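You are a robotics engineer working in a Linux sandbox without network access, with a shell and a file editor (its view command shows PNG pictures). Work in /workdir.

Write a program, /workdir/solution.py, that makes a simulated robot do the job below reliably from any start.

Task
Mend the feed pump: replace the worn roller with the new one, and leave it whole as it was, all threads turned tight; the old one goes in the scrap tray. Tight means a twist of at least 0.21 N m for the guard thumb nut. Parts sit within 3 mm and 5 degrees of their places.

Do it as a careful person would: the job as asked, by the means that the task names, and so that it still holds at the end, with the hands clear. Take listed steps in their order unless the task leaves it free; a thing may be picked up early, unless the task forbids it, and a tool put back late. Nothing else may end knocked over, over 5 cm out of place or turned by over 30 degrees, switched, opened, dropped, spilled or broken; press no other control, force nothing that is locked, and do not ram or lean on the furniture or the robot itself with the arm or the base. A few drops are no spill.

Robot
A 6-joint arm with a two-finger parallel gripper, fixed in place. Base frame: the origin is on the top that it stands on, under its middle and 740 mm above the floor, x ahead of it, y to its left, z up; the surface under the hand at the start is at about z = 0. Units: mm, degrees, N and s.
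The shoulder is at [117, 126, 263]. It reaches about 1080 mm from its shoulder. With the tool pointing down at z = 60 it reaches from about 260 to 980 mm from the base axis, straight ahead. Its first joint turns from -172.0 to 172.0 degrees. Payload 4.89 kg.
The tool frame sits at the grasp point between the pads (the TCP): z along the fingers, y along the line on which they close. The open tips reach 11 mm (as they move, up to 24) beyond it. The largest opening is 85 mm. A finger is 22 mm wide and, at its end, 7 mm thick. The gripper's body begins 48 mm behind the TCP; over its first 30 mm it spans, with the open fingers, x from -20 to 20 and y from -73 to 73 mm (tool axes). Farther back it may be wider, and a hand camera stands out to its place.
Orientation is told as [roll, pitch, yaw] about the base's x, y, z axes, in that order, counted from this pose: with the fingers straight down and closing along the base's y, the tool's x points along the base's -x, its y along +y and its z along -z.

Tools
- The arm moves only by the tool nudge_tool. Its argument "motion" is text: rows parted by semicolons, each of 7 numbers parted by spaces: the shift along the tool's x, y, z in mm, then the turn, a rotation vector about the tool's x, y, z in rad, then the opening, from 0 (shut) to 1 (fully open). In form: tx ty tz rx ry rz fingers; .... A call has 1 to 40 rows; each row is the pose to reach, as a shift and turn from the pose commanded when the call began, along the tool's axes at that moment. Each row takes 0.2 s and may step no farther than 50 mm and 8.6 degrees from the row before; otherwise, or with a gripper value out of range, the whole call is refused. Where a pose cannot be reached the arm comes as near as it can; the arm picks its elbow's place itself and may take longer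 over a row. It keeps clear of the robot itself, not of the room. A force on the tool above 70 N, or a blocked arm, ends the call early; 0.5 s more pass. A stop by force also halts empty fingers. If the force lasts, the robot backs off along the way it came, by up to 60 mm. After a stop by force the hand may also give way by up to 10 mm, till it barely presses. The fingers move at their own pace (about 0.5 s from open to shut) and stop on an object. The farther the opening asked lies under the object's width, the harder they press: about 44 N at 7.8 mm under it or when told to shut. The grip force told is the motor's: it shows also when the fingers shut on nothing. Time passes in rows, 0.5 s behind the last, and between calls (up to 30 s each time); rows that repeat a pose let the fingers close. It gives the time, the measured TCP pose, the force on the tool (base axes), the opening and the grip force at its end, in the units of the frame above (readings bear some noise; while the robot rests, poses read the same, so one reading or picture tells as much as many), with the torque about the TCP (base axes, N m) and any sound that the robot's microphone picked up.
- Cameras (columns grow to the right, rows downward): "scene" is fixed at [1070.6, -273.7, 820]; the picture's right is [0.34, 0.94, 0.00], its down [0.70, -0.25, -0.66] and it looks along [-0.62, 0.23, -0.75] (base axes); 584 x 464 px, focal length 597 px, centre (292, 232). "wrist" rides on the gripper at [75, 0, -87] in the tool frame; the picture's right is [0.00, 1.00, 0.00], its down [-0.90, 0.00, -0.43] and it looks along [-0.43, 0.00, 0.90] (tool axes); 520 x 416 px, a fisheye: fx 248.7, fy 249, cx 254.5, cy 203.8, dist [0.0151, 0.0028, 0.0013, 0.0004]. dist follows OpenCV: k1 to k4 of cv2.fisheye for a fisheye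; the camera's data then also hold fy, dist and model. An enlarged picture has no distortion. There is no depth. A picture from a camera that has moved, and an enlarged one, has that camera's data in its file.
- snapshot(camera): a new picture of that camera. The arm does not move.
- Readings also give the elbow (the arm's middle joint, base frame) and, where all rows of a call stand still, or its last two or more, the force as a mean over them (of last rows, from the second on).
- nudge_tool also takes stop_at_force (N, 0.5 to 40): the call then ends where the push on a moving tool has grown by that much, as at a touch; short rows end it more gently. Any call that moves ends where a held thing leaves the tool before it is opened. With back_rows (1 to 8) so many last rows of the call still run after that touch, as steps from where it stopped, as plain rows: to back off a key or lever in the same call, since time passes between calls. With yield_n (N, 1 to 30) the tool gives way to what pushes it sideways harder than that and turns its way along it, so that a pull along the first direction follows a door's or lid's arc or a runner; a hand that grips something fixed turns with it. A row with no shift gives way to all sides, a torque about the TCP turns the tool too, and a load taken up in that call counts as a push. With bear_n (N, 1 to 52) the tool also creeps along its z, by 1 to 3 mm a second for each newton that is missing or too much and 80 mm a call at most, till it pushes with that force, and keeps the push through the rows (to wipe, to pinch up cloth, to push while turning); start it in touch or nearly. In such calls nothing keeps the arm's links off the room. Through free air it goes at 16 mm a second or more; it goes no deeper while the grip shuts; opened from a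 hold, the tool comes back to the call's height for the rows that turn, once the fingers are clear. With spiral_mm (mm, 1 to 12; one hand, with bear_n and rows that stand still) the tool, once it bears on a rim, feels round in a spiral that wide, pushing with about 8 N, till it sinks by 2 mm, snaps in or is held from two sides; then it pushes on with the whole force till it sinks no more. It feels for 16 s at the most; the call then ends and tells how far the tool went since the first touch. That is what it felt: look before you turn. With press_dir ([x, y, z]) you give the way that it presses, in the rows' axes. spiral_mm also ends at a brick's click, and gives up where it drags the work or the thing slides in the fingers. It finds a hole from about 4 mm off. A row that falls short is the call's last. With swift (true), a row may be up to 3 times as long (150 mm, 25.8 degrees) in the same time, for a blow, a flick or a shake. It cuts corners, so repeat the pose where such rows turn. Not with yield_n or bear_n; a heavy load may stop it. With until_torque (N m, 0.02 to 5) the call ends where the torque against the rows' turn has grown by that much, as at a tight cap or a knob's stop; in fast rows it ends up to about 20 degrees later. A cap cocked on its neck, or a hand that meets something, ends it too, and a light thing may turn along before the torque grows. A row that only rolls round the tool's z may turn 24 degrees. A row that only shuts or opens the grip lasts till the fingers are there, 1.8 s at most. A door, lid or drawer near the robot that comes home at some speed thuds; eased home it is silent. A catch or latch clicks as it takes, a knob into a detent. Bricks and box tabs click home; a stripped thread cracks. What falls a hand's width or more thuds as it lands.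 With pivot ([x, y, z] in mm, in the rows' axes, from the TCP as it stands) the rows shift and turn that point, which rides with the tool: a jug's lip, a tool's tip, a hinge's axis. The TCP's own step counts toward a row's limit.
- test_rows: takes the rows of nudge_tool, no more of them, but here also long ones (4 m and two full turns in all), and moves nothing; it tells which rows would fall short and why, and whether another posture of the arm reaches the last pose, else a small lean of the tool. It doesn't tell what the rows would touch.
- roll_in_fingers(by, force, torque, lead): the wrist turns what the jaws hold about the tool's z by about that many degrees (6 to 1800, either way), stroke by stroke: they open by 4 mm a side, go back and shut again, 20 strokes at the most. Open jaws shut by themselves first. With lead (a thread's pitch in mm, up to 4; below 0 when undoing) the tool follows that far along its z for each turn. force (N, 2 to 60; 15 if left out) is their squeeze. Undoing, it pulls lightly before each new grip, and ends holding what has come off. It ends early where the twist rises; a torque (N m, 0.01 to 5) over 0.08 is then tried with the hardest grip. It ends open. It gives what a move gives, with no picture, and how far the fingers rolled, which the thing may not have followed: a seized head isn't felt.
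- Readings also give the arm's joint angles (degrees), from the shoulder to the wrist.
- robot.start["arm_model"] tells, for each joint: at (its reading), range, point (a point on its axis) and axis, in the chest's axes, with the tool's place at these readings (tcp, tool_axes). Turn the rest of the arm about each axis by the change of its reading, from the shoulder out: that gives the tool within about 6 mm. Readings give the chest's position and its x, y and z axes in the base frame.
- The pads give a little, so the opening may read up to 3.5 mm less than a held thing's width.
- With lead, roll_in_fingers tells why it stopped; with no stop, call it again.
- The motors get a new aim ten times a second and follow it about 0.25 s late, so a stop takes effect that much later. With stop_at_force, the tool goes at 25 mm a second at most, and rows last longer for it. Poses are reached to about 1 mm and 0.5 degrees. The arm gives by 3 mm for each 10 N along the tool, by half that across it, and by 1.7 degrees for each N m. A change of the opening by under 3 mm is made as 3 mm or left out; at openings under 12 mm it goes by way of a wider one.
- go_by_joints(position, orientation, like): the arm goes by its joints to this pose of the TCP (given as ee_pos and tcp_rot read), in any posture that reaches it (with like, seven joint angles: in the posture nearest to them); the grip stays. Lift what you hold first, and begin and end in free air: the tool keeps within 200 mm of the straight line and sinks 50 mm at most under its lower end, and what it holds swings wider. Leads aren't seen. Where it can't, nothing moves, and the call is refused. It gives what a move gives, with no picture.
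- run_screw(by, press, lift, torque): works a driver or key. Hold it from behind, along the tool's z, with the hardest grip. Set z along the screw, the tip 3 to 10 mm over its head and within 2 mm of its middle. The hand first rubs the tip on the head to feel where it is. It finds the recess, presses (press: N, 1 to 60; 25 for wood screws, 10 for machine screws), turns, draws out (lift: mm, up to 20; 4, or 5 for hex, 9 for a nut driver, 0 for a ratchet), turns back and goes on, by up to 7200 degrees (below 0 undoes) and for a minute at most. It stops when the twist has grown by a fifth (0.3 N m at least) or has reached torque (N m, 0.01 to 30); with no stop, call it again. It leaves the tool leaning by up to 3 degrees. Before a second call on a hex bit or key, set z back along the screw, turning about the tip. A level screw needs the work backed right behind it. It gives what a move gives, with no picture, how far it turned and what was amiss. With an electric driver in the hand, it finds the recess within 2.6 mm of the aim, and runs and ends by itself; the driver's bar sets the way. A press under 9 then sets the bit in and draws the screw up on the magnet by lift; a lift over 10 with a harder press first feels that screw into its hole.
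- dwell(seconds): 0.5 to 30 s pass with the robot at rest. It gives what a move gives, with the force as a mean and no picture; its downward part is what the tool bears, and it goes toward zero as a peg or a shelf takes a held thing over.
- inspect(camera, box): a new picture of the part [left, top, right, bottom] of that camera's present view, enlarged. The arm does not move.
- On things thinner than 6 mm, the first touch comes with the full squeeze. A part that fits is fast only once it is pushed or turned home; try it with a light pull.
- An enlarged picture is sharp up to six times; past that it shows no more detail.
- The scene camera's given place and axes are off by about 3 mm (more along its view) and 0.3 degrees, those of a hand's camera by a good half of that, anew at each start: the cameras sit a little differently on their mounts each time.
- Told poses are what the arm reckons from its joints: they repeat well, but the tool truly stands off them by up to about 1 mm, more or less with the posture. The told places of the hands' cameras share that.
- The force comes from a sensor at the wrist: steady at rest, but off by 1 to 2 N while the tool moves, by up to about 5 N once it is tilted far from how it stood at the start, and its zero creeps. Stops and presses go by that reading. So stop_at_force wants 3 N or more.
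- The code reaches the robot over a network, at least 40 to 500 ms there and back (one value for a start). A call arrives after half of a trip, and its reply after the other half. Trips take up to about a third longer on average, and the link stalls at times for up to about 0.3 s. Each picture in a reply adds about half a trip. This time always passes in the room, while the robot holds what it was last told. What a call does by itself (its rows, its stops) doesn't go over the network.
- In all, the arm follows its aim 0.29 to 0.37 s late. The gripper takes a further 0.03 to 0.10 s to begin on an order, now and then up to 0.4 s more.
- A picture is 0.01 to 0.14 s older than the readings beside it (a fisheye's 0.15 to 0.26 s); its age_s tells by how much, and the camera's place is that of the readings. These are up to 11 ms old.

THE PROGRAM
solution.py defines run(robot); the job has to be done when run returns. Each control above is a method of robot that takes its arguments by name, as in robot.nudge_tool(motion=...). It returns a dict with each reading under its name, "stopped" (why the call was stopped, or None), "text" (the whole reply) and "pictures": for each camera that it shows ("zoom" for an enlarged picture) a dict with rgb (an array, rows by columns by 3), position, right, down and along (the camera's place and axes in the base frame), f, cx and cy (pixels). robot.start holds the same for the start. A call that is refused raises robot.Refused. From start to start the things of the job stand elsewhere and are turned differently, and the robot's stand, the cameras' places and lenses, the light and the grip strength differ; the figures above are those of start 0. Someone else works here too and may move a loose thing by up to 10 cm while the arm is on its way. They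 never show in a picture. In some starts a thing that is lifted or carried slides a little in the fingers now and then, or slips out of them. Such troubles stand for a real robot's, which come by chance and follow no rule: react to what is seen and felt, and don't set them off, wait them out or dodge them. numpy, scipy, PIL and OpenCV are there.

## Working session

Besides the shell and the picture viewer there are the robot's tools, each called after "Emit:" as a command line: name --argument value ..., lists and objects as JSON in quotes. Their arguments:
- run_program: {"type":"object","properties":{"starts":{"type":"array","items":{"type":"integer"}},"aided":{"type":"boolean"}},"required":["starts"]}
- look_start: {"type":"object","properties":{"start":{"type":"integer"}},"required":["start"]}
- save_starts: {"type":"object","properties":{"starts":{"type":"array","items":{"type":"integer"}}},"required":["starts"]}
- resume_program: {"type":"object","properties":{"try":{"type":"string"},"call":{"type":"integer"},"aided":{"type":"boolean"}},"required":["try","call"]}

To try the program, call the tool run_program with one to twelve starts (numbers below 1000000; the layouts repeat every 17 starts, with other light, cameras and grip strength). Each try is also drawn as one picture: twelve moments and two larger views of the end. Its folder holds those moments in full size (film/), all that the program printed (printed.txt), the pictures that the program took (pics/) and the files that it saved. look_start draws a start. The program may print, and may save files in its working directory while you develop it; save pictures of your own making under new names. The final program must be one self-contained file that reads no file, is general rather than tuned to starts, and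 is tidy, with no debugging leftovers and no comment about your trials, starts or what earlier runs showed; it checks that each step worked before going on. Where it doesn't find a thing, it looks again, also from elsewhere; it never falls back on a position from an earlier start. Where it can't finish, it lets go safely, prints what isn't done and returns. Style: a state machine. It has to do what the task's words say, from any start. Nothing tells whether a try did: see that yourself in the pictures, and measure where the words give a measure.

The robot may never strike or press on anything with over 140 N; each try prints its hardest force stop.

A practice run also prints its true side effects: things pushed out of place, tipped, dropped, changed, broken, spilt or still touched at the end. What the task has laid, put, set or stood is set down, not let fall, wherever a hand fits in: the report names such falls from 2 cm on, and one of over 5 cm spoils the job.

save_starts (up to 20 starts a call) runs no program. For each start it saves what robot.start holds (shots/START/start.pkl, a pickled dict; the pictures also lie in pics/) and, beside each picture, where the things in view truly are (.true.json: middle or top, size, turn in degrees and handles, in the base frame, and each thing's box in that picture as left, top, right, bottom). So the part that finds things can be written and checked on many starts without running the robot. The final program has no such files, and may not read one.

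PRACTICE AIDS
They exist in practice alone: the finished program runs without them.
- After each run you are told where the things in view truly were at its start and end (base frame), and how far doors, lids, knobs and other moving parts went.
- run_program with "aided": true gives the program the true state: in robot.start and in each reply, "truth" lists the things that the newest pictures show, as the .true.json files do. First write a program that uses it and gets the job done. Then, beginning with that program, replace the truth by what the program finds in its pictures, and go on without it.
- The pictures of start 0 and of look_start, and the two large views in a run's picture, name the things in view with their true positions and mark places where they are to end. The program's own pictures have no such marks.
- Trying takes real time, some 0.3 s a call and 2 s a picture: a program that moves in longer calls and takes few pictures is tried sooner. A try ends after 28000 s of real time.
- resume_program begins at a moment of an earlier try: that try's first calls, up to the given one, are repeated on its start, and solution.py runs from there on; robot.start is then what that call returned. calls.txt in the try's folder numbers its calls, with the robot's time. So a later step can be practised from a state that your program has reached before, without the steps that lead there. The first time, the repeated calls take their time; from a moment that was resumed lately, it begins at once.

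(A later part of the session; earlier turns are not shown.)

```bash
cd /workdir; cat src/f_worker.py
```

```text
# ---------------------------------------------------------------- looking, planning and handling

CARRY_Z = 192.0  # TCP height at which a held part clears the studs
CLEAR_Z = 260.0  # TCP height at which the hand is well clear of the work
HIGH_Z = 380.0  # TCP height over everything on the bench
PUSH_OPENING = 12.0
GOOD_MATCH = 0.55


class Missing(Trouble):
    """A thing is not where it was last seen."""

    def __init__(self, thing):
        super().__init__("the %s is not where it was" % thing.name)
        self.thing = thing


class Worker:
    """What is known of the bench, and the skills that the steps of the job are made of."""

    def __init__(self, robot):
        self.robot, self.arm, self.bench = robot, Arm(robot), Bench()
        self.pump = Thing("pump", DRIVE, "blue", (9000, 50000), 360)
        self.pump.solids = DRIVE + [s for p in PINS for s in placed(NEW_ROLLER[:1], flat(*p, ROLLER_Z), seen=False)]
        self.tray = Thing("scrap tray", TRAY, "red", (5000, 22000), 180, TRAY_FLOOR)
        self.nuts, self.guard, self.spider, self.worn, self.new = make_parts()
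        self.parts = [*self.nuts, self.guard, self.spider, self.worn, self.new]
        self.part = None  # the part being worked on
        self.in_hand = None  # its pose in the tool frame, while it is held

    # ---- what is known

    def known(self, but=None):
        """The things whose places are known."""
        for part in self.parts:
            if part.fitted:
                unknown = self.pump.pose is None or part.seat is None
                part.pose = None if unknown else shifted(self.pump.pose @ part.seat, part.lift * UP)
        return [t for t in (self.pump, self.tray, *self.parts) if t.pose is not None and t is not but]

    def room(self, but=None, wary=True):
        return Room(self.bench.heights(self.known(but), wary))

    def shape_of(self, thing):
        """A thing's solids; for the pump, with the parts that are on it now."""
        if thing is not self.pump:
            return thing.solids
        solids = list(thing.solids)
        for part in self.parts:
            if part.fitted and part.seat is not None:
                solids += placed([s for s in part.solids if not s.group.startswith("mark")],
                                 shifted(part.seat, part.lift * UP))
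        return [Solid(s.points, s.group, s.shade) if s.group == "plate" else s for s in solids]

    # ---- looking

    def without_held(self, view, see_through=False):
        if self.in_hand is None:
            return view
        m = self.arm.tool @ self.in_hand
        return view.without([apply(m, s.points) for s in self.part.solids if s.opaque or not see_through])

    def close_up(self, thing, m, margin=10.0):
        return self.without_held(self.arm.close_up(apply(m, thing.points), margin), see_through=True)

    def hover_over(self, m, height, angle):
        """Take the open hand over a place, with the wrist at this angle; higher up beside something tall."""
        if self.bench.from_tall(m[:3, 3]) < 80:
            height = Bench.TALL + 25
        self.arm.through(self.way_to(self.arm.with_wrist(pointing_down((*m[:2, 3], height), 0), angle)), FULL_OPENING)

    def from_three_sides(self, thing, m, margin):
        """Close-ups of a thing's place, with the hand camera on three sides of it."""
        views = []
        for angle, height in ((-20, 250), (70, 200), (160, 200)):
            self.hover_over(m, height, angle)
            views.append(self.close_up(thing, m, margin))
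        return views

    @staticmethod
    def stands_out(part, view, m):
        """Tell whether something else than the mat shows where a part is thought to be."""
        inside = view.cover([apply(m, s.points) for s in part.solids if s.opaque]) & view.clear
        return inside.any() and view.colours()["mat"][inside].mean() < 0.6

    def on_the_mat(self, thing, view, m):
        """Tell whether an overview shows mat around a thing; the drawings on the leaflet have none around them."""
        inside = view.cover(thing.pieces(m))
        ring = grown(inside, 7) & ~grown(inside, 1) & view.clear & ~Bench.covered(view, self.known(but=thing))
        return ring.sum() < 20 or view.colours()["greenish"][ring].mean() > 0.4

    def measure(self, thing, view, m, reach, yaws=(0,)):
        """Fit a thing that stands near the pose m; None if it does not show there."""
        solids = self.shape_of(thing)
        far = m[2, 3] < view.eye[2] - 350
        play = (5, 5, 3 * far, 0, 0, 5 * thing.shows_turns(m))
        fit = Fit([view], solids, search([view], solids, spun(m, yaws), reach)[0], play)
        fit.pose = at_height(fit.pose, m[2, 3])
        good = fit.match > GOOD_MATCH and fit.seen > 0.25
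        return fit if good and (thing not in self.parts or self.stands_out(thing, view, fit.pose)) else None

    def make_out(self, part, views, places):
        """Fit a part that lies, any way up, near one of these places (x, y, level)."""
        trials, tints = [], [grown(part.tint(view.colours()), 6) for view in views]
        for level in {place[2] for place in places}:
            tinted = [view.only(tint) for view, tint in zip(self.above(level, views, part), tints)]
            trials += [(*search(tinted, part.solids, poses, 35, whole=True), level)
                       for place in places if place[2] == level for poses in part.attitudes(place)]
        trials.sort(key=lambda trial: -trial[1])
        return best_of(self.refine(part, views, m, level) for m, _, level in trials[:12])

    def refine(self, part, views, m, level):
        """Fit a part that lies about so on a level; a free tilt has to match clearly better."""
        views, fits = self.above(level, views, part), []
        m = search(views, part.solids, spun(m, range(-6, 7, 3) if part.shows_turns(m) else (0,)), 4)[0]
        resting, free = (4, 4, 6 * (level > TRAY_Z), 0, 0, 8), (4, 4, 6, 12, 12, 8)
        for play, handicap in ((resting, 0), (free, 0.08))[:len(views)]:
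            fit = Fit(views, part.solids, m, play, pose(apply(m, part.middle)), reaches=(8, 6, 4, 3, 2, 2))
            fit.match = agreement(views, part.solids, fit.pose) - handicap
            if (fit.match > GOOD_MATCH + 0.07 * (len(views) > 1) and fit.seen > 0.35
                    and part.lowest(fit.pose) > min(level, DECK_Z) - 2
                    and any(self.stands_out(part, view, fit.pose) for view in views)):
                fits.append(fit)
        return best_of(fits)

    def above(self, level, views, part):
        """These views, less the known things that could hide a part lying on this level."""
        higher = [piece for thing in self.known(but=part) if thing.floor is None or level != TRAY_Z
                  for solid, piece in zip(thing.solids, thing.pieces())
                  if solid.opaque and piece[:, 2].max() > level + 8]
        return [view.without(higher) for view in views]

    def look_again(self, thing, reach=8.0):
        """Measure a thing from where the hand is."""
        turns = (-2, 0, 2) if thing.radius > 50 else (-8, -4, 0, 4, 8) if thing.shows_turns(thing.pose) else (0,)
        fit = self.measure(thing, self.close_up(thing, thing.pose, reach + 4), thing.pose, reach, turns)
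        if not fit:
            raise Missing(thing)
        thing.pose = fit.pose

    def look_around(self, place):
        """See that the pump and the tray have not been moved, and map the bench around a place."""
        view = self.without_held(self.arm.snapshot())
        mat = view.colours()["mat"]
        for thing in (self.pump, self.tray):
            inside = ~grown(~view.cover(thing.pieces()[:1]), 3) & view.clear
            if inside.sum() > 400 and mat[inside].mean() > 0.15:
                raise Missing(thing)
        self.bench.observe([view], self.known(), around=place)

    def likely_places(self, thing, view):
        """The places (x, y, yaw) in an overview that are worth a closer look for a thing."""
        bench, known = self.bench, self.known(but=thing)
        places = bench.blobs(view, thing, known, DECK_Z if thing is self.pump else thing.height * 0.7)[:4]
        specks = bench.specks(view, thing, known)[:3] if thing in self.parts and bench.bare.any() else []
        return places + [(x, y, 0) for x, y in specks if all(math.dist((x, y), place[:2]) > 12 for place in places)]

    def spot(self, thing, view):
        """Look for a thing in an overview that the hand camera has just taken."""
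        for x, y, yaw in self.likely_places(thing, view):
            zoom = self.close_up(thing, flat(x, y, 0, yaw), 25)
            if thing.period == 120:
                tries = [(0, range(0, 120, 8))]
            elif thing.period:
                tries = [(yaw + quarter, range(-9, 10, 3)) for quarter in range(0, thing.period, 90)]
            else:
                tries = [(0, (0,))]
            fit = best_of(self.measure(thing, zoom, flat(x, y, 0, yaw), 8 + thing.radius / 6, turns)
                          for yaw, turns in tries)
            plain = fit and fit.match > GOOD_MATCH + 0.07 and fit.seen > 0.7
            if plain and (thing not in self.parts or self.on_the_mat(thing, view, fit.pose)):
                thing.move_to(fit.pose)
                return True
        return False

    def spot_fallen(self, part, view):
        """Look in such an overview for a part on the mat or on another part, and from nearer to see how it lies."""
        known, top, hints = self.known(but=part), self.bench.top(), []
        for x, y, _ in self.likely_places(part, view):
            levels = {0, *(t.height for t in known if t in self.parts and apart(t.pose, flat(x, y)) < 45
                           and not t.fitted)}
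            places = [(x, y, level) for level in levels]
            fit = top[Bench.cells((x, y))] and self.make_out(part, [self.close_up(part, flat(x, y), 35)], places)
            if fit and self.on_the_mat(part, view, fit.pose):
                hints.append(places)
        for places in hints:
            fit = self.make_out(part, self.from_three_sides(part, flat(*places[0]), 35), places)
            if fit:
                part.move_to(fit.pose)
                return True
        return False

    def comb(self, part, thing):
        """Look for a part that has fallen onto its seat, onto the pump or into the tray."""
        views, fit = self.from_three_sides(thing, thing.pose, 14), None
        spots, levels = [(-30, 0), (30, 0)], [TRAY_Z]
        if thing is self.pump:
            seats = [shifted(thing.pose @ part.seat, lift * UP) for lift in (0, 7)]
            fit = best_of(self.refine(part, views, seat, seat[2, 3]) for seat in seats)
            spots = product((-66, 0, 66), (-35, 35))
            levels = np.arange(DECK_Z + 2, part.seat[2, 3] + part.travel + 7, 13)
        if not fit or fit.match < 0.8:
            places = [(*apply(thing.pose, (x, y, 0))[:2], level) for x, y in spots for level in levels]
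            fit = best_of([fit, self.make_out(part, views, places)])
        if fit:
            part.move_to(fit.pose)
        return bool(fit)

    def overviews(self, middle):
        """Take the hand high over the bench, to one place after another, and yield what it sees."""
        arm, heading, out = self.arm, bearing(middle), float(np.linalg.norm(middle[:2]))
        for farther, aside in ((-40, 30), (-110, -170), (170, -30), (-150, 170), (120, 150), (120, -220)):
            place = self.bench.viewpoint(turn("z", heading) @ (np.clip(out + farther, 350, 800), aside, 0), arm.foot)
            way = arm.route(pointing_down((*place, HIGH_Z), heading), min(HIGH_Z, max(arm.aim[2, 3], 330)))
            if arm.reaches(way):
                arm.through(way, FULL_OPENING if self.in_hand is None else None)
                yield self.without_held(arm.snapshot())

    def watch_held(self):
        """Measure how the part sits in the fingers now; tell whether it shows there."""
        tool = self.arm.tool
        fit = self.fit_held(self.arm.close_up(apply(tool @ self.in_hand, self.part.points), 9))
        if fit.match > GOOD_MATCH:
            self.in_hand = np.linalg.inv(tool) @ fit.pose
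        return fit.match > GOOD_MATCH

    def fit_held(self, view):
        """The held part's best fit. It may have slid, turned or tipped, but it stays between the pads."""
        part, pads = self.part, view.tool @ pose((0, 0, tip_reach(self.part.width) - 6))
        play = np.array([2, 0.2, 2, 0, 0, 3 if part.period else 0])
        turns = range(-15, 16, 3) if part is self.spider else (0,)

        def fit_from(slide, tip, play):
            m = pads @ pose((0, 0, slide), turn("y", tip)) @ np.linalg.inv(pads) @ view.tool @ self.in_hand
            m = search([view], part.solids, spun(m, turns), 4, along=pads[:3, 0])[0]
            return Fit([view], part.solids, m, play, pads, reaches=(6, 4, 3, 2, 2))

        straight = best_of(fit_from(slide, 0, play) for slide in (0, 4, 8, -4))
        tipped = best_of(fit_from(slide, tip, play + (0, 0, 0, 0, 5, 0))
                         for slide in (0, 4) for tip in (0, -8, 8, -16, 16))
        differs = tilt_of(np.linalg.inv(straight.pose) @ tipped.pose) > 3
        return tipped if differs and tipped.match > straight.match + 0.02 else straight

    def held_plainly(self):
        """Tell whether the held part hangs straight and is deep enough in the fingers to be fitted."""
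        return tilt_of(self.in_hand) > 176 and self.in_hand[2, 3] < self.part.grip_height + 6.5

    # ---- planning

    def way_to(self, target):
        """The way to a pose, high enough for what stands between."""
        line = np.linspace(self.arm.aim[:3, 3], target[:3, 3], 30)
        return self.arm.route(target, CARRY_Z if self.bench.from_tall(line).min() > 40 else 330)

    def first_in_reach(self, tools, scores):
        """The best of these tool poses that the arm can go to."""
        for k in np.argsort(-scores)[:40]:
            if scores[k] > -300 and self.arm.reaches(self.way_to(tools[k])):
                return tools[k]
        return None

    def roomiest(self, tools, opening, room, worth=0.0):
        """The best of these tool poses: room for the hand and for its way in counts most."""
        arm, rim = self.arm, hand_rim(opening)
        free = np.minimum(room.beside(apply(tools, np.vstack([rim, rim - (0, 0, 30)]))), arm.wrist_room(room, tools))
        lean = np.degrees(np.arccos(np.clip(-tools[:, 2, 2], -1, 1)))
        scores = worth + np.minimum(free, 25) + 3 * np.minimum(free, 6) - lean / 6 - arm.strain(tools)
        return self.first_in_reach(tools, scores - 1000 * ((free < 1) | (lean > LEANS[1])))

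    def plain_holds(self, part):
        """The holds from straight above, and their worth: the part goes back best as it came off."""
        holds = part.plain_holds((0, 180) if part.fitted and not part.period else None)
        same = [part.period and part.first_hold is not None and abs(wrap(yaw_of(hold) - part.first_hold)) < 30
                for hold in holds]
        return holds, 25.0 * np.array(same, bool)

    def plan_grasp(self, part):
        """Where to take a part: from straight above if that can be done, else with a lean, else nowhere."""
        choices = [lambda: self.plain_holds(part)] * (tilt_of(part.pose) < 4) + [part.leaning_holds] * (not part.fitted)
        for wary in (True, False):
            room = self.room(part, wary)
            for choice in choices:
                holds, worth = choice()
                grasp = self.roomiest(part.pose @ holds, part.opening, room, worth)
                if grasp is not None:
                    return grasp
        return None

    def plan_push(self, part):
        """How to push a hemmed-in part to where there is more room: the tool's first pose and its shift."""
        room, from_edge = self.room(part, wary=False), Bench.distance(~self.bench.top())
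        level, middle = part.lowest(part.pose), apply(part.pose, part.middle)
        body, rim = part.underside(part.pose) + level * UP, hand_rim(PUSH_OPENING)
        lengths, tools, shifts, worth = np.arange(10, 200, 10), [], [], []
        for heading in range(0, 360, 15):
            way = np.array([*polar(1, heading), 0])
            moved = body + np.outer(lengths, way)[:, None]
            free = room.beside(moved)
            passes = np.minimum.accumulate(free) > min(room.beside(body), 2) - 4
            passes &= from_edge[Bench.cells(moved)].min(axis=1) > 30
            behind = ((middle - body) @ way).max() + 20
            for yaw, lean, aside in product(range(heading, heading + 360, 90), (0, 20, 40), (0, -8, 8)):
                tool = pointing_down(middle - behind * way + aside * np.cross(UP, way), yaw, lean)
                tool = shifted(tool, (level + 4 - apply(tool, rim)[:, 2].min()) * UP)
                hand = room.beside(apply(tool, rim) + np.outer(lengths, way)[:, None])
                gain = np.minimum(free, 35) - lengths / 10 - abs(aside) / 2
                gain[~passes | (np.minimum.accumulate(hand) < 1)] = -999
                tools.append(tool)
                shifts.append((lengths[gain.argmax()] + 8) * way)
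                worth.append(2 * gain.max())
        tool = self.roomiest(np.array(tools), PUSH_OPENING, room, np.array(worth))
        if tool is None:
            raise Trouble("the fingers cannot get at the %s" % part.name)
        return tool, shifts[np.abs(np.array(tools) - tool).sum(axis=(1, 2)).argmin()]

    def hanging(self, level):
        """The pose of the tool, pointing down over the origin, that has the held part on this level."""
        tool = pointing_down((0, 0, 0), 0)
        return at_height(tool, level + max(-self.part.lowest(tool @ self.in_hand), tip_reach(self.part.width) + 1.5))

    def plan_parking(self, part):
        """A free place near the pump for the held part: the tool's pose there."""
        arm, bench, pump = self.arm, self.bench, self.pump.pose[:3, 3]
        (tilt,), (level,) = part.rests(np.linalg.inv(self.in_hand)[None], slack=3)
        if np.isinf(tilt):
            level = self.hanging(0)
        body = part.underside(level @ self.in_hand)
        plain = pointing_down((*body[:, :2].mean(axis=0), part.grip_height), 0)
        rim = np.vstack([apply(level, hand_rim(part.opening)), apply(plain, hand_rim(part.opening)), body])
        room, from_edge = self.room(but=part), Bench.distance(~bench.top())
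        places = bench.places[::4, ::4][bench.bare[::4, ::4]]
        out, from_pump = np.linalg.norm(places - arm.foot, axis=1), np.linalg.norm(places - pump[:2], axis=1)
        usable = (out > 320) & (out < 780) & (from_pump < 420) & (room.maps[0][Bench.cells(places)] > 15)
        places, from_pump = places[usable], from_pump[usable]
        line = np.linspace(places, np.tile(pump[:2], (len(places), 1)), 12, axis=1)
        detour = np.maximum(60 - bench.from_tall(line).min(axis=1), 0)
        tools, scores = [], []
        for yaw in range(0, 360, 15):
            frames = np.tile(flat(0, 0, 0, yaw), (len(places), 1, 1))
            frames[:, :2, 3] = places
            tool = frames @ level
            free = np.min([room.beside(apply(frames, rim)), arm.wrist_room(room, tool),
                           arm.wrist_room(room, frames @ plain)], axis=0)
            edge = from_edge[Bench.cells(apply(frames, body))].min(axis=1)
            score = (np.minimum(free, 30) + 3 * np.minimum(free, 10) + np.minimum(edge, 90) / 5
                     + 2 * np.minimum(edge, 30) - from_pump / 25 - detour / 5 - arm.strain(tool)
                     - 20 * (np.abs(arm.wrist_at(tool)) > WRIST_LIMIT - 20) - 1000 * (np.minimum(free, edge) < 4))
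            best = np.argsort(-score)[:3]
            tools += list(tool[best])
            scores += list(score[best])
        place = self.first_in_reach(tools, np.array(scores)) if tools else None
        if place is None:
            raise Trouble("there is no room for the %s" % part.name)
        return place

    # ---- handling

    def reach_for(self, part, grasp):
        """Bring the open fingers round a part, measuring it on the way."""
        arm, hold = self.arm, np.linalg.inv(part.pose) @ grasp
        lean = lean_of(grasp)
        over = pointing_down((*part.pose[:2, 3], max(CARRY_Z, grasp[2, 3] + 50)), yaw_of(grasp), np.clip(lean, 0, 25))
        arm.through(self.way_to(over), part.opening)
        if part.fitted:
            self.look_again(self.pump)
            self.known()
        else:
            self.look_around(part.pose[:3, 3])
            self.look_again(part, 14)
        short = part.height - part.grip_height + 30 if abs(lean) < 1 else 30
        back = pose((0, 0, -short))
        arm.through(arm.route(part.pose @ hold @ back, over[2, 3]))
        self.look_again(part, 4)
        arm.settle(part.pose @ hold @ back)
        if arm.feel(arm.aim[:3, 2] * short, 6):
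            arm.move(arm.aim @ back)
            raise Trouble("the fingers met something on the way to the %s" % part.name)

    def take_hold(self, part):
        """Shut the fingers on the part and note how it sits in them."""
        arm = self.arm
        arm.grip(0)
        if abs(arm.width - part.width) > 3:
            arm.move(arm.aim, part.opening)
            arm.move(arm.aim @ pose((0, 0, -30)))
            raise Trouble("the fingers did not close on the %s" % part.name)
        self.in_hand = np.linalg.inv(arm.tool) @ part.pose
        self.in_hand[1, 3] = 0

    def let_go(self):
        part, arm = self.part, self.arm
        part.pose = arm.tool @ self.in_hand
        if part.fitted and part in self.nuts:
            part.lift = max(part.pose[2, 3] - NUT_Z, 0)
        arm.grip(part.opening - 2)
        self.in_hand = None
        arm.move(shifted(arm.aim, 30 * UP))

    def set_down(self, level):
        """Lower the held part till it stands on a top at this level, and let go."""
        arm, part, seen = self.arm, self.part, self.watch_held()
        arm.move(shifted(arm.aim, (level + 12 - part.lowest(arm.tool @ self.in_hand)) * UP))
        for _ in range(3):
            if not arm.feel((level - 5 - part.lowest(arm.tool @ self.in_hand)) * UP, 4, step=2.5):
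                raise Trouble("the %s found nothing to stand on" % part.name)
            if part.lowest(arm.tool @ self.in_hand) < level + 2:
                break
            self.watch_held()
            if part.lowest(arm.tool @ self.in_hand) < level + 2:
                break
        self.let_go()
        if tilt_of(part.pose) < part.rights + 5:
            part.pose = flat(*part.pose[:2, 3], level, yaw_of(part.pose))
        part.pose = shifted(part.pose, (level - part.lowest(part.pose)) * UP)
        if not seen:
            raise Missing(part)

    def put_down(self):
        """Set the held part down on a free place of the bench."""
        arm, part = self.arm, self.part
        for _ in range(4):
            place = self.plan_parking(part)
            arm.through(self.way_to(at_height(place, CARRY_Z)))
            self.look_around(place[:3, 3])
            points = np.vstack([apply(place, hand_rim(part.opening)), part.underside(place @ self.in_hand)])
            if self.room(but=part).beside(points) > 3:
                arm.move(shifted(place, 40 * UP))
                return self.set_down(0)
        raise Trouble("there is no room for the %s" % part.name)
```

```bash
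cd /workdir; cat src/g_job.py
```

```text
# ---------------------------------------------------------------- the job

PITCH = 1.25
THREAD = 8.0  # how high a nut sits over its seat at the start of the thread
TIGHT = 0.40  # N m, with a margin over what is asked
MOST_VISITS = 14  # of one state for one part


class Job(Worker):
    """The state machine. Each state does one step, checks it and returns the next state."""

    def __init__(self, robot):
        super().__init__(robot)
        self.to_remove = [*self.nuts, self.guard, self.spider, self.worn]
        self.to_fit = [self.new, self.spider, self.guard, *self.nuts]
        self.surveyed = False
        self.sought = None  # the thing that has to be found again

    # ---- finding

    def survey(self):
        """Find the pump, the tray and the new roller, and map the free places."""
        start, bench = self.robot.start, self.bench
        views = [View(start["pictures"]["scene"], start)]
        rough = bench.blobs(views[0], self.pump, [], DECK_Z) + bench.blobs(self.arm.lens, self.pump, [], DECK_Z)
        missing = [self.pump, self.tray, self.new]
        for view in self.overviews(np.array(rough[0][:2]) if rough else self.arm.aim[:2, 3]):
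            views.append(view)
            missing = [thing for thing in missing if not self.spot(thing, view)]
            if len(views) > 3:
                bench.observe(views, self.known())
                if not missing:
                    return self.calibrate
        print("not found yet:", ", ".join(thing.name for thing in missing))
        return self.survey

    def calibrate(self):
        """Look at the pump from three sides, which tells how the hand camera really sits."""
        arm, pump, solids = self.arm, self.pump, self.shape_of(self.pump)
        views = self.from_three_sides(pump, pump.pose, 14)
        near = search(views[:1], solids, [pump.pose], 8)[0]
        fit = Fit(views, solids, near, mount=arm.mount, reaches=(10, 8, 6, 4, 3, 2, 2))
        either_way = (fit.pose, fit.pose @ flat(0, 0, 0, 180))
        pump.pose = max(either_way, key=lambda m: Fit(views, solids, m, reaches=(2,)).match)
        if min(agreement([view], solids, pump.pose) for view in views) < GOOD_MATCH:
            return self.survey
        arm.mount, self.surveyed = fit.mount, True
        return self.choose

    def find_again(self):
        """Search for a thing that is not where it was: near there first, then all over the bench."""
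        thing = self.pump if self.sought in self.parts and self.sought.fitted else self.sought
        loose, last = thing in self.parts, thing.pose[:3, 3]
        for middle, under in ((last, self.pump), (self.pump.pose[:3, 3], self.tray)):
            for k, view in enumerate(self.overviews(middle)):
                if self.spot_fallen(thing, view) if loose else self.spot(thing, view):
                    self.bench.observe([view], self.known(), around=thing.pose[:3, 3])
                    return self.choose
                if loose and k == 2 and self.comb(thing, under):
                    seat = self.pump.pose @ thing.seat
                    if thing in self.nuts and apart(thing.pose, seat) < 3 and tilt_of(thing.pose) < 5:
                        thing.fitted, thing.lift = True, thing.pose[2, 3] - NUT_Z
                    return self.choose
        return self.find_again

    def tell_worn(self):
        """See which of the three rollers is the brown one."""
        arm, pump = self.arm, self.pump
        arm.through(self.way_to(pointing_down((*pump.pose[:2, 3], CARRY_Z), yaw_of(arm.aim))), 60)
        self.look_again(pump)
        view, warmth = self.close_up(pump, pump.pose), []
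        for pin in PINS:
            face = [(*np.add(pin, polar(7, a)), SPIDER_Z) for a in range(0, 360, 20)]
            red, _, blue = np.median(view.read(view.rgb, view.project(apply(pump.pose, face))), axis=0)
            warmth.append(math.log((red + 8) / (blue + 8)))
        *sound, worn = np.argsort(warmth)
        if warmth[worn] - warmth[sound[1]] < 0.15:
            raise Trouble("no roller looks worn")
        self.worn.seat = self.new.seat = flat(*PINS[worn], ROLLER_Z, PIN_ANGLES[worn])
        pump.solids = DRIVE + [s for k in sound for s in placed(NEW_ROLLER[:1], flat(*PINS[k], ROLLER_Z))]
        return self.choose

    # ---- what comes next

    def choose(self):
        """Pick the next step from what is still to do."""
        if not self.to_remove and not self.to_fit:
            return self.look_over
        part = self.part = (self.to_remove or self.to_fit)[0]
        if self.in_hand is not None:
            if part.fitted:
                return self.release
            if part is self.worn:
                return self.scrap
            return self.slip_on if not self.to_remove and self.held_plainly() else self.park
        if not part.fitted:
            return self.fetch
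        if not self.to_remove:
            return self.screw_on if part in self.nuts else self.check_seat
        if part.seat is None:
            return self.tell_worn
        return self.unscrew if part in self.nuts else self.lift_off

    def release(self):
        self.let_go()
        return self.choose

    # ---- taking apart

    def grip_nut(self, angle):
        """Take hold of the nut on its stud, with the wrist at this angle."""
        nut = self.part
        self.known()
        self.reach_for(nut, self.arm.with_wrist(nut.pose @ nut.plain_holds()[0], angle))
        self.take_hold(nut)

    def swing_back(self, axis, angle, z):
        """Rows that open the fingers, turn the wrist to an angle at a height, and shut them again."""
        arm, wide = self.arm, 38.0
        here = pointing_down((*axis, z), yaw_of(arm.aim))
        back = arm.leg(here, arm.with_wrist(here, angle))
        return [(here, 0), (here, wide)] + [(m, wide) for m in back + back[-1:]] + [(back[-1], 0)]

    def stroke(self, start, angle, roll=23.0):
        """Rows that turn a held nut till the wrist is at an angle, following its thread."""
        end = self.arm.with_wrist(start, angle)
        spin = self.arm.spin(start, end)
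        return [(m, 0) for m in self.arm.leg(start, shifted(end, PITCH * spin / 360 * UP), spin=spin, roll=roll)]

    def unscrew(self):
        """Turn a nut off stroke by stroke; a light pull after each tells whether it is free."""
        arm, nut = self.arm, self.part
        self.grip_nut(WRIST_LIMIT)
        axis, rows = arm.aim[:2, 3], []
        for _ in range(14):
            rows += self.stroke(rows[-1][0] if rows else arm.aim, -WRIST_LIMIT)
            level = rows[-1][0][2, 3]
            stopped = arm.follow(rows + [(shifted(rows[-1][0], 2.2 * UP), 0)] * 2)
            arm.check_grip(stopped)
            if stopped:
                break
            if arm.tool[2, 3] > level + 1.3:
                nut.fitted, nut.pose = False, None
                if not arm.feel(14 * UP, 9):
                    return self.park
                nut.fitted = True
            rows = self.swing_back(axis, WRIST_LIMIT, level)
        self.let_go()
        raise Trouble("the %s does not come off" % nut.name)

    def lift_off(self):
        """Draw the guard, the spider or the worn roller off its studs or pins."""
        part = self.part
        self.known()
        grasp = self.plan_grasp(part)
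        if grasp is None:
            raise Trouble("the fingers cannot get at the %s" % part.name)
        self.reach_for(part, grasp)
        self.take_hold(part)
        part.fitted, part.pose, part.first_hold = False, None, yaw_of(np.linalg.inv(self.in_hand))
        if self.arm.feel((part.travel + 4) * UP, 15):
            self.let_go()
            part.fitted = True
            raise Trouble("the %s sticks" % part.name)
        return self.choose

    def park(self):
        """Set the held part down, for later or to take it anew."""
        self.put_down()
        if self.part in self.to_remove and self.part is not self.worn and tilt_of(self.part.pose) < 1:
            self.to_remove.remove(self.part)
        return self.choose

    def scrap(self):
        """Set the worn roller down in the middle of the tray."""
        arm, part, tray = self.arm, self.part, self.tray
        tools = tray.pose @ np.array(spun(self.hanging(TRAY_Z), range(0, 360, 15)))
        place = self.roomiest(tools, part.opening, self.room(but=tray))
        if place is None:
            raise Trouble("the tray is out of reach")
        over_tray = np.linalg.inv(tray.pose) @ place
        arm.through(self.way_to(at_height(place, CARRY_Z)))
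        self.look_again(tray, 14)
        arm.move(shifted(tray.pose @ over_tray, 40 * UP))
        self.look_again(tray)
        self.set_down(TRAY_Z)
        self.to_remove.remove(part)
        return self.choose

    # ---- putting together

    def fetch(self):
        """Pick a loose part up."""
        part, grasp = self.part, self.plan_grasp(self.part)
        if grasp is None:
            return self.push_free
        self.reach_for(part, grasp)
        self.take_hold(part)
        raised, part.pose = part.lowest(part.pose) > 2, None
        if raised and self.arm.feel((part.travel + 4) * UP, 15):
            self.let_go()
            raise Missing(part)
        return self.choose

    def seat_for_tool(self, turned):
        """The tool pose that puts the held part on its seat, with the tool turned about this far on the pump."""
        part = self.part
        seat = self.pump.pose @ part.seat
        yaw = yaw_of(self.pump.pose) + turned
        if part.period:
            yaw -= wrap(yaw_of(pointing_down((0, 0, 0), yaw) @ self.in_hand) - yaw_of(seat), part.period)
        tool = pointing_down((0, 0, 0), yaw)
        return shifted(tool, seat[:3, 3] - (tool @ self.in_hand)[:3, 3])

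    def above_seat(self):
        """How high the held part's foot is over its seat."""
        return (self.arm.tool @ self.in_hand)[2, 3] - self.part.seat[2, 3]

    def plan_fitting(self):
        """The tool's pose that fits the held part, turned as it was before if that can be."""
        arm, part = self.arm, self.part
        seat = self.pump.pose @ part.seat
        if part in self.nuts:
            return arm.with_wrist(seat @ part.plain_holds()[0], -WRIST_LIMIT)
        holds = part.plain_holds(None if part.period else (0, 180))
        as_before = [part.period and abs(wrap(yaw_of(hold @ self.in_hand))) < 30 for hold in holds]
        tool = self.roomiest(seat @ holds, part.opening, self.room(wary=False), 100.0 * np.array(as_before, bool))
        if tool is None:
            raise Trouble("the fingers cannot get at the seat of the %s" % part.name)
        return tool

    def lower_onto_seat(self):
        """Lower the held part and ease it past its chamfers; tell whether it went on."""
        arm, part = self.arm, self.part
        home = THREAD + 2 if part in self.nuts else 2
        for twist, force in ((0, 5), (1.3, 6), (-2.6, 6)) if part.period else ((0, 5), (0, 9)):
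            if twist:
                arm.follow([(arm.aim @ flat(0, 0, 0, twist), 0)])
            arm.feel(-(self.above_seat() + 3) * UP, force, step=3)
            if self.above_seat() > home:
                self.watch_held()
            if self.above_seat() < home:
                return True
        return False

    def slip_on(self):
        """Put the held part over its pins or studs and lower it; if it won't go, take it anew."""
        arm, part = self.arm, self.part
        first = self.plan_fitting()
        turned = yaw_of(first) - yaw_of(self.pump.pose)
        arm.through(self.way_to(at_height(self.seat_for_tool(turned), max(CARRY_Z, first[2, 3] + part.travel + 14))))
        self.look_again(self.pump)
        arm.move(shifted(self.seat_for_tool(turned), (part.travel + 14) * UP))
        for offset in [(0, 0)] * 2 + [polar(1.6, a) for a in (0, 180, 90, 270)]:
            if not self.watch_held() or not self.held_plainly():
                return self.park
            self.look_again(self.pump, 4)
            arm.settle(shifted(self.seat_for_tool(turned), (*offset, part.travel + 4)))
            if self.lower_onto_seat():
                break
            arm.feel((part.travel + 5 - self.above_seat()) * UP, 15)
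        else:
            return self.park
        part.fitted, part.lift = True, 0.0
        if part in self.nuts:
            return self.screw_on
        self.let_go()
        return self.check_seat

    def grip_anew(self):
        """Let go of the nut on its stud, turn the wrist back and take the nut by its middle."""
        arm, nut = self.arm, self.part
        axis = (self.pump.pose @ nut.seat)[:2, 3]
        rows = self.swing_back(axis, -WRIST_LIMIT, NUT_Z + self.above_seat() + nut.grip_height)
        arm.follow([(arm.aim, rows[1][1])] + rows[1:])
        self.in_hand = pose((0, 0, nut.grip_height), DOWN)

    def screw_on(self):
        """Run the nut down its stud; turning it off the tool's axis would drag the pump."""
        arm, nut = self.arm, self.part
        if self.in_hand is None:
            self.grip_nut(-WRIST_LIMIT)
        elif abs(self.in_hand[0, 3]) > 1.5:
            self.grip_anew()
        arm.move(pointing_down(arm.aim[:3, 3] - 0.6 * UP, yaw_of(arm.aim)))
        for _ in range(12):
            if arm.follow(self.stroke(arm.aim, WRIST_LIMIT, 23 if self.above_seat() > 1.5 else 12), until_torque=0.12):
                return self.tighten
            self.grip_anew()
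        self.let_go()
        raise Trouble("the %s does not take the thread" % nut.name)

    def tighten(self):
        """Turn the nut in small steps till the twist, read at rest, is enough."""
        arm, nut = self.arm, self.part
        arm.check_grip()
        if arm.wrist > WRIST_LIMIT - 50:
            arm.follow(self.swing_back(arm.aim[:2, 3], arm.wrist - 90, arm.aim[2, 3]))
        for _ in range(16):
            step = 6 if arm.twist < TIGHT - 0.2 else 3
            arm.follow([(pose(arm.aim[:3, 3], turn("z", -step) @ arm.aim[:3, :3]), 0)])
            if arm.twist >= TIGHT:
                print("the %s is tight: %.2f N m" % (nut.name, arm.twist))
                self.let_go()
                return self.check_seat
        arm.follow(self.swing_back(arm.aim[:2, 3], -WRIST_LIMIT, arm.aim[2, 3]))
        return self.screw_on

    def check_seat(self):
        """See that the part lies on its seat; if it sits too high, it comes off again."""
        part = self.part
        seat = self.pump.pose @ part.seat
        view = self.close_up(part, seat)
        fit = Fit([view], part.solids, search([view], part.solids, [seat], 10, along=UP)[0],
                  (0.7, 0.7, 2, 0, 0, 3 if part.period else 0), reaches=(6, 4, 3, 2))
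        if fit.match < 0.5:
            part.fitted, part.pose, part.lift = False, seat, 0.0
            raise Missing(part)
        part.lift = max(fit.pose[2, 3] - seat[2, 3], 0)
        if part.lift > 2.5:
            self.to_remove.append(part)
            raise Trouble("the %s sits too high" % part.name)
        self.to_fit.remove(part)
        return self.choose

    def look_over(self):
        """Go over the work once more: the pump is whole, and the worn roller lies in the tray."""
        worn = self.worn
        for thing in (self.pump, self.tray):
            self.hover_over(thing.pose, CLEAR_Z, self.arm.wrist)
            self.look_again(thing)
        if not self.measure(worn, self.close_up(worn, worn.pose), worn.pose, 8) and not self.comb(worn, self.tray):
            self.to_remove.append(worn)
            raise Missing(worn)
        return self.finish

    def finish(self):
        self.withdraw()
        print("The pump is mended.")
        return None

    # ---- when a step fails

    def retrieve(self):
        """Look for a part that has left the fingers."""
        arm, part = self.arm, self.part
        part.fitted, part.pose, self.in_hand = False, arm.tool @ self.in_hand, None
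        arm.rise(CARRY_Z, FULL_OPENING)
        self.sought = part
        return self.find_again

    def push_free(self):
        """Push a part that the fingers cannot get round to a place with more room."""
        arm, part = self.arm, self.part
        tool, shift = self.plan_push(part)
        arm.through(self.way_to(shifted(tool, 40 * UP)), PUSH_OPENING)
        if not arm.feel(-40 * UP, 5):
            arm.feel(shift, 8)
            part.pose = shifted(part.pose, shift)
        arm.move(shifted(arm.aim, 40 * UP))
        self.sought = part
        return self.find_again

    def give_up(self):
        """Put down what is held, take the hand clear and tell what is left to do."""
        for step in (self.put_aside, self.let_go_below, self.withdraw):
            try:
                step()
            except Exception as trouble:
                print(trouble)
        for part in self.to_remove:
            print("NOT DONE: the %s is not %s" % (part.name, "in the tray" if part is self.worn else "taken off"))
        for part in self.to_fit:
            print("NOT DONE: the %s is not fitted" % part.name)
        return None

    def put_aside(self):
        if self.in_hand is not None and not self.part.fitted:
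            self.put_down()

    def let_go_below(self):
        """Lower what is still held onto whatever is under it, and let go."""
        if self.in_hand is not None:
            self.arm.feel(-self.arm.aim[2, 3] * UP, 4)
            self.let_go()

    def withdraw(self):
        self.arm.rise(CLEAR_Z)

    def run(self):
        state, visits = self.survey, Counter()
        while state:
            visits[state, self.part] += 1
            if visits[state, self.part] > MOST_VISITS * (10 if state == self.choose else 1):
                state = self.give_up
            try:
                state = state()
            except Dropped:
                print("the %s has left the fingers" % self.part.name)
                state = self.retrieve
            except Missing as trouble:
                print(trouble)
                self.sought, state = trouble.thing, self.find_again
            except Exception as trouble:
                print(trouble)
                state = self.choose if self.surveyed else self.survey


def run(robot):
    Job(robot).run()
```

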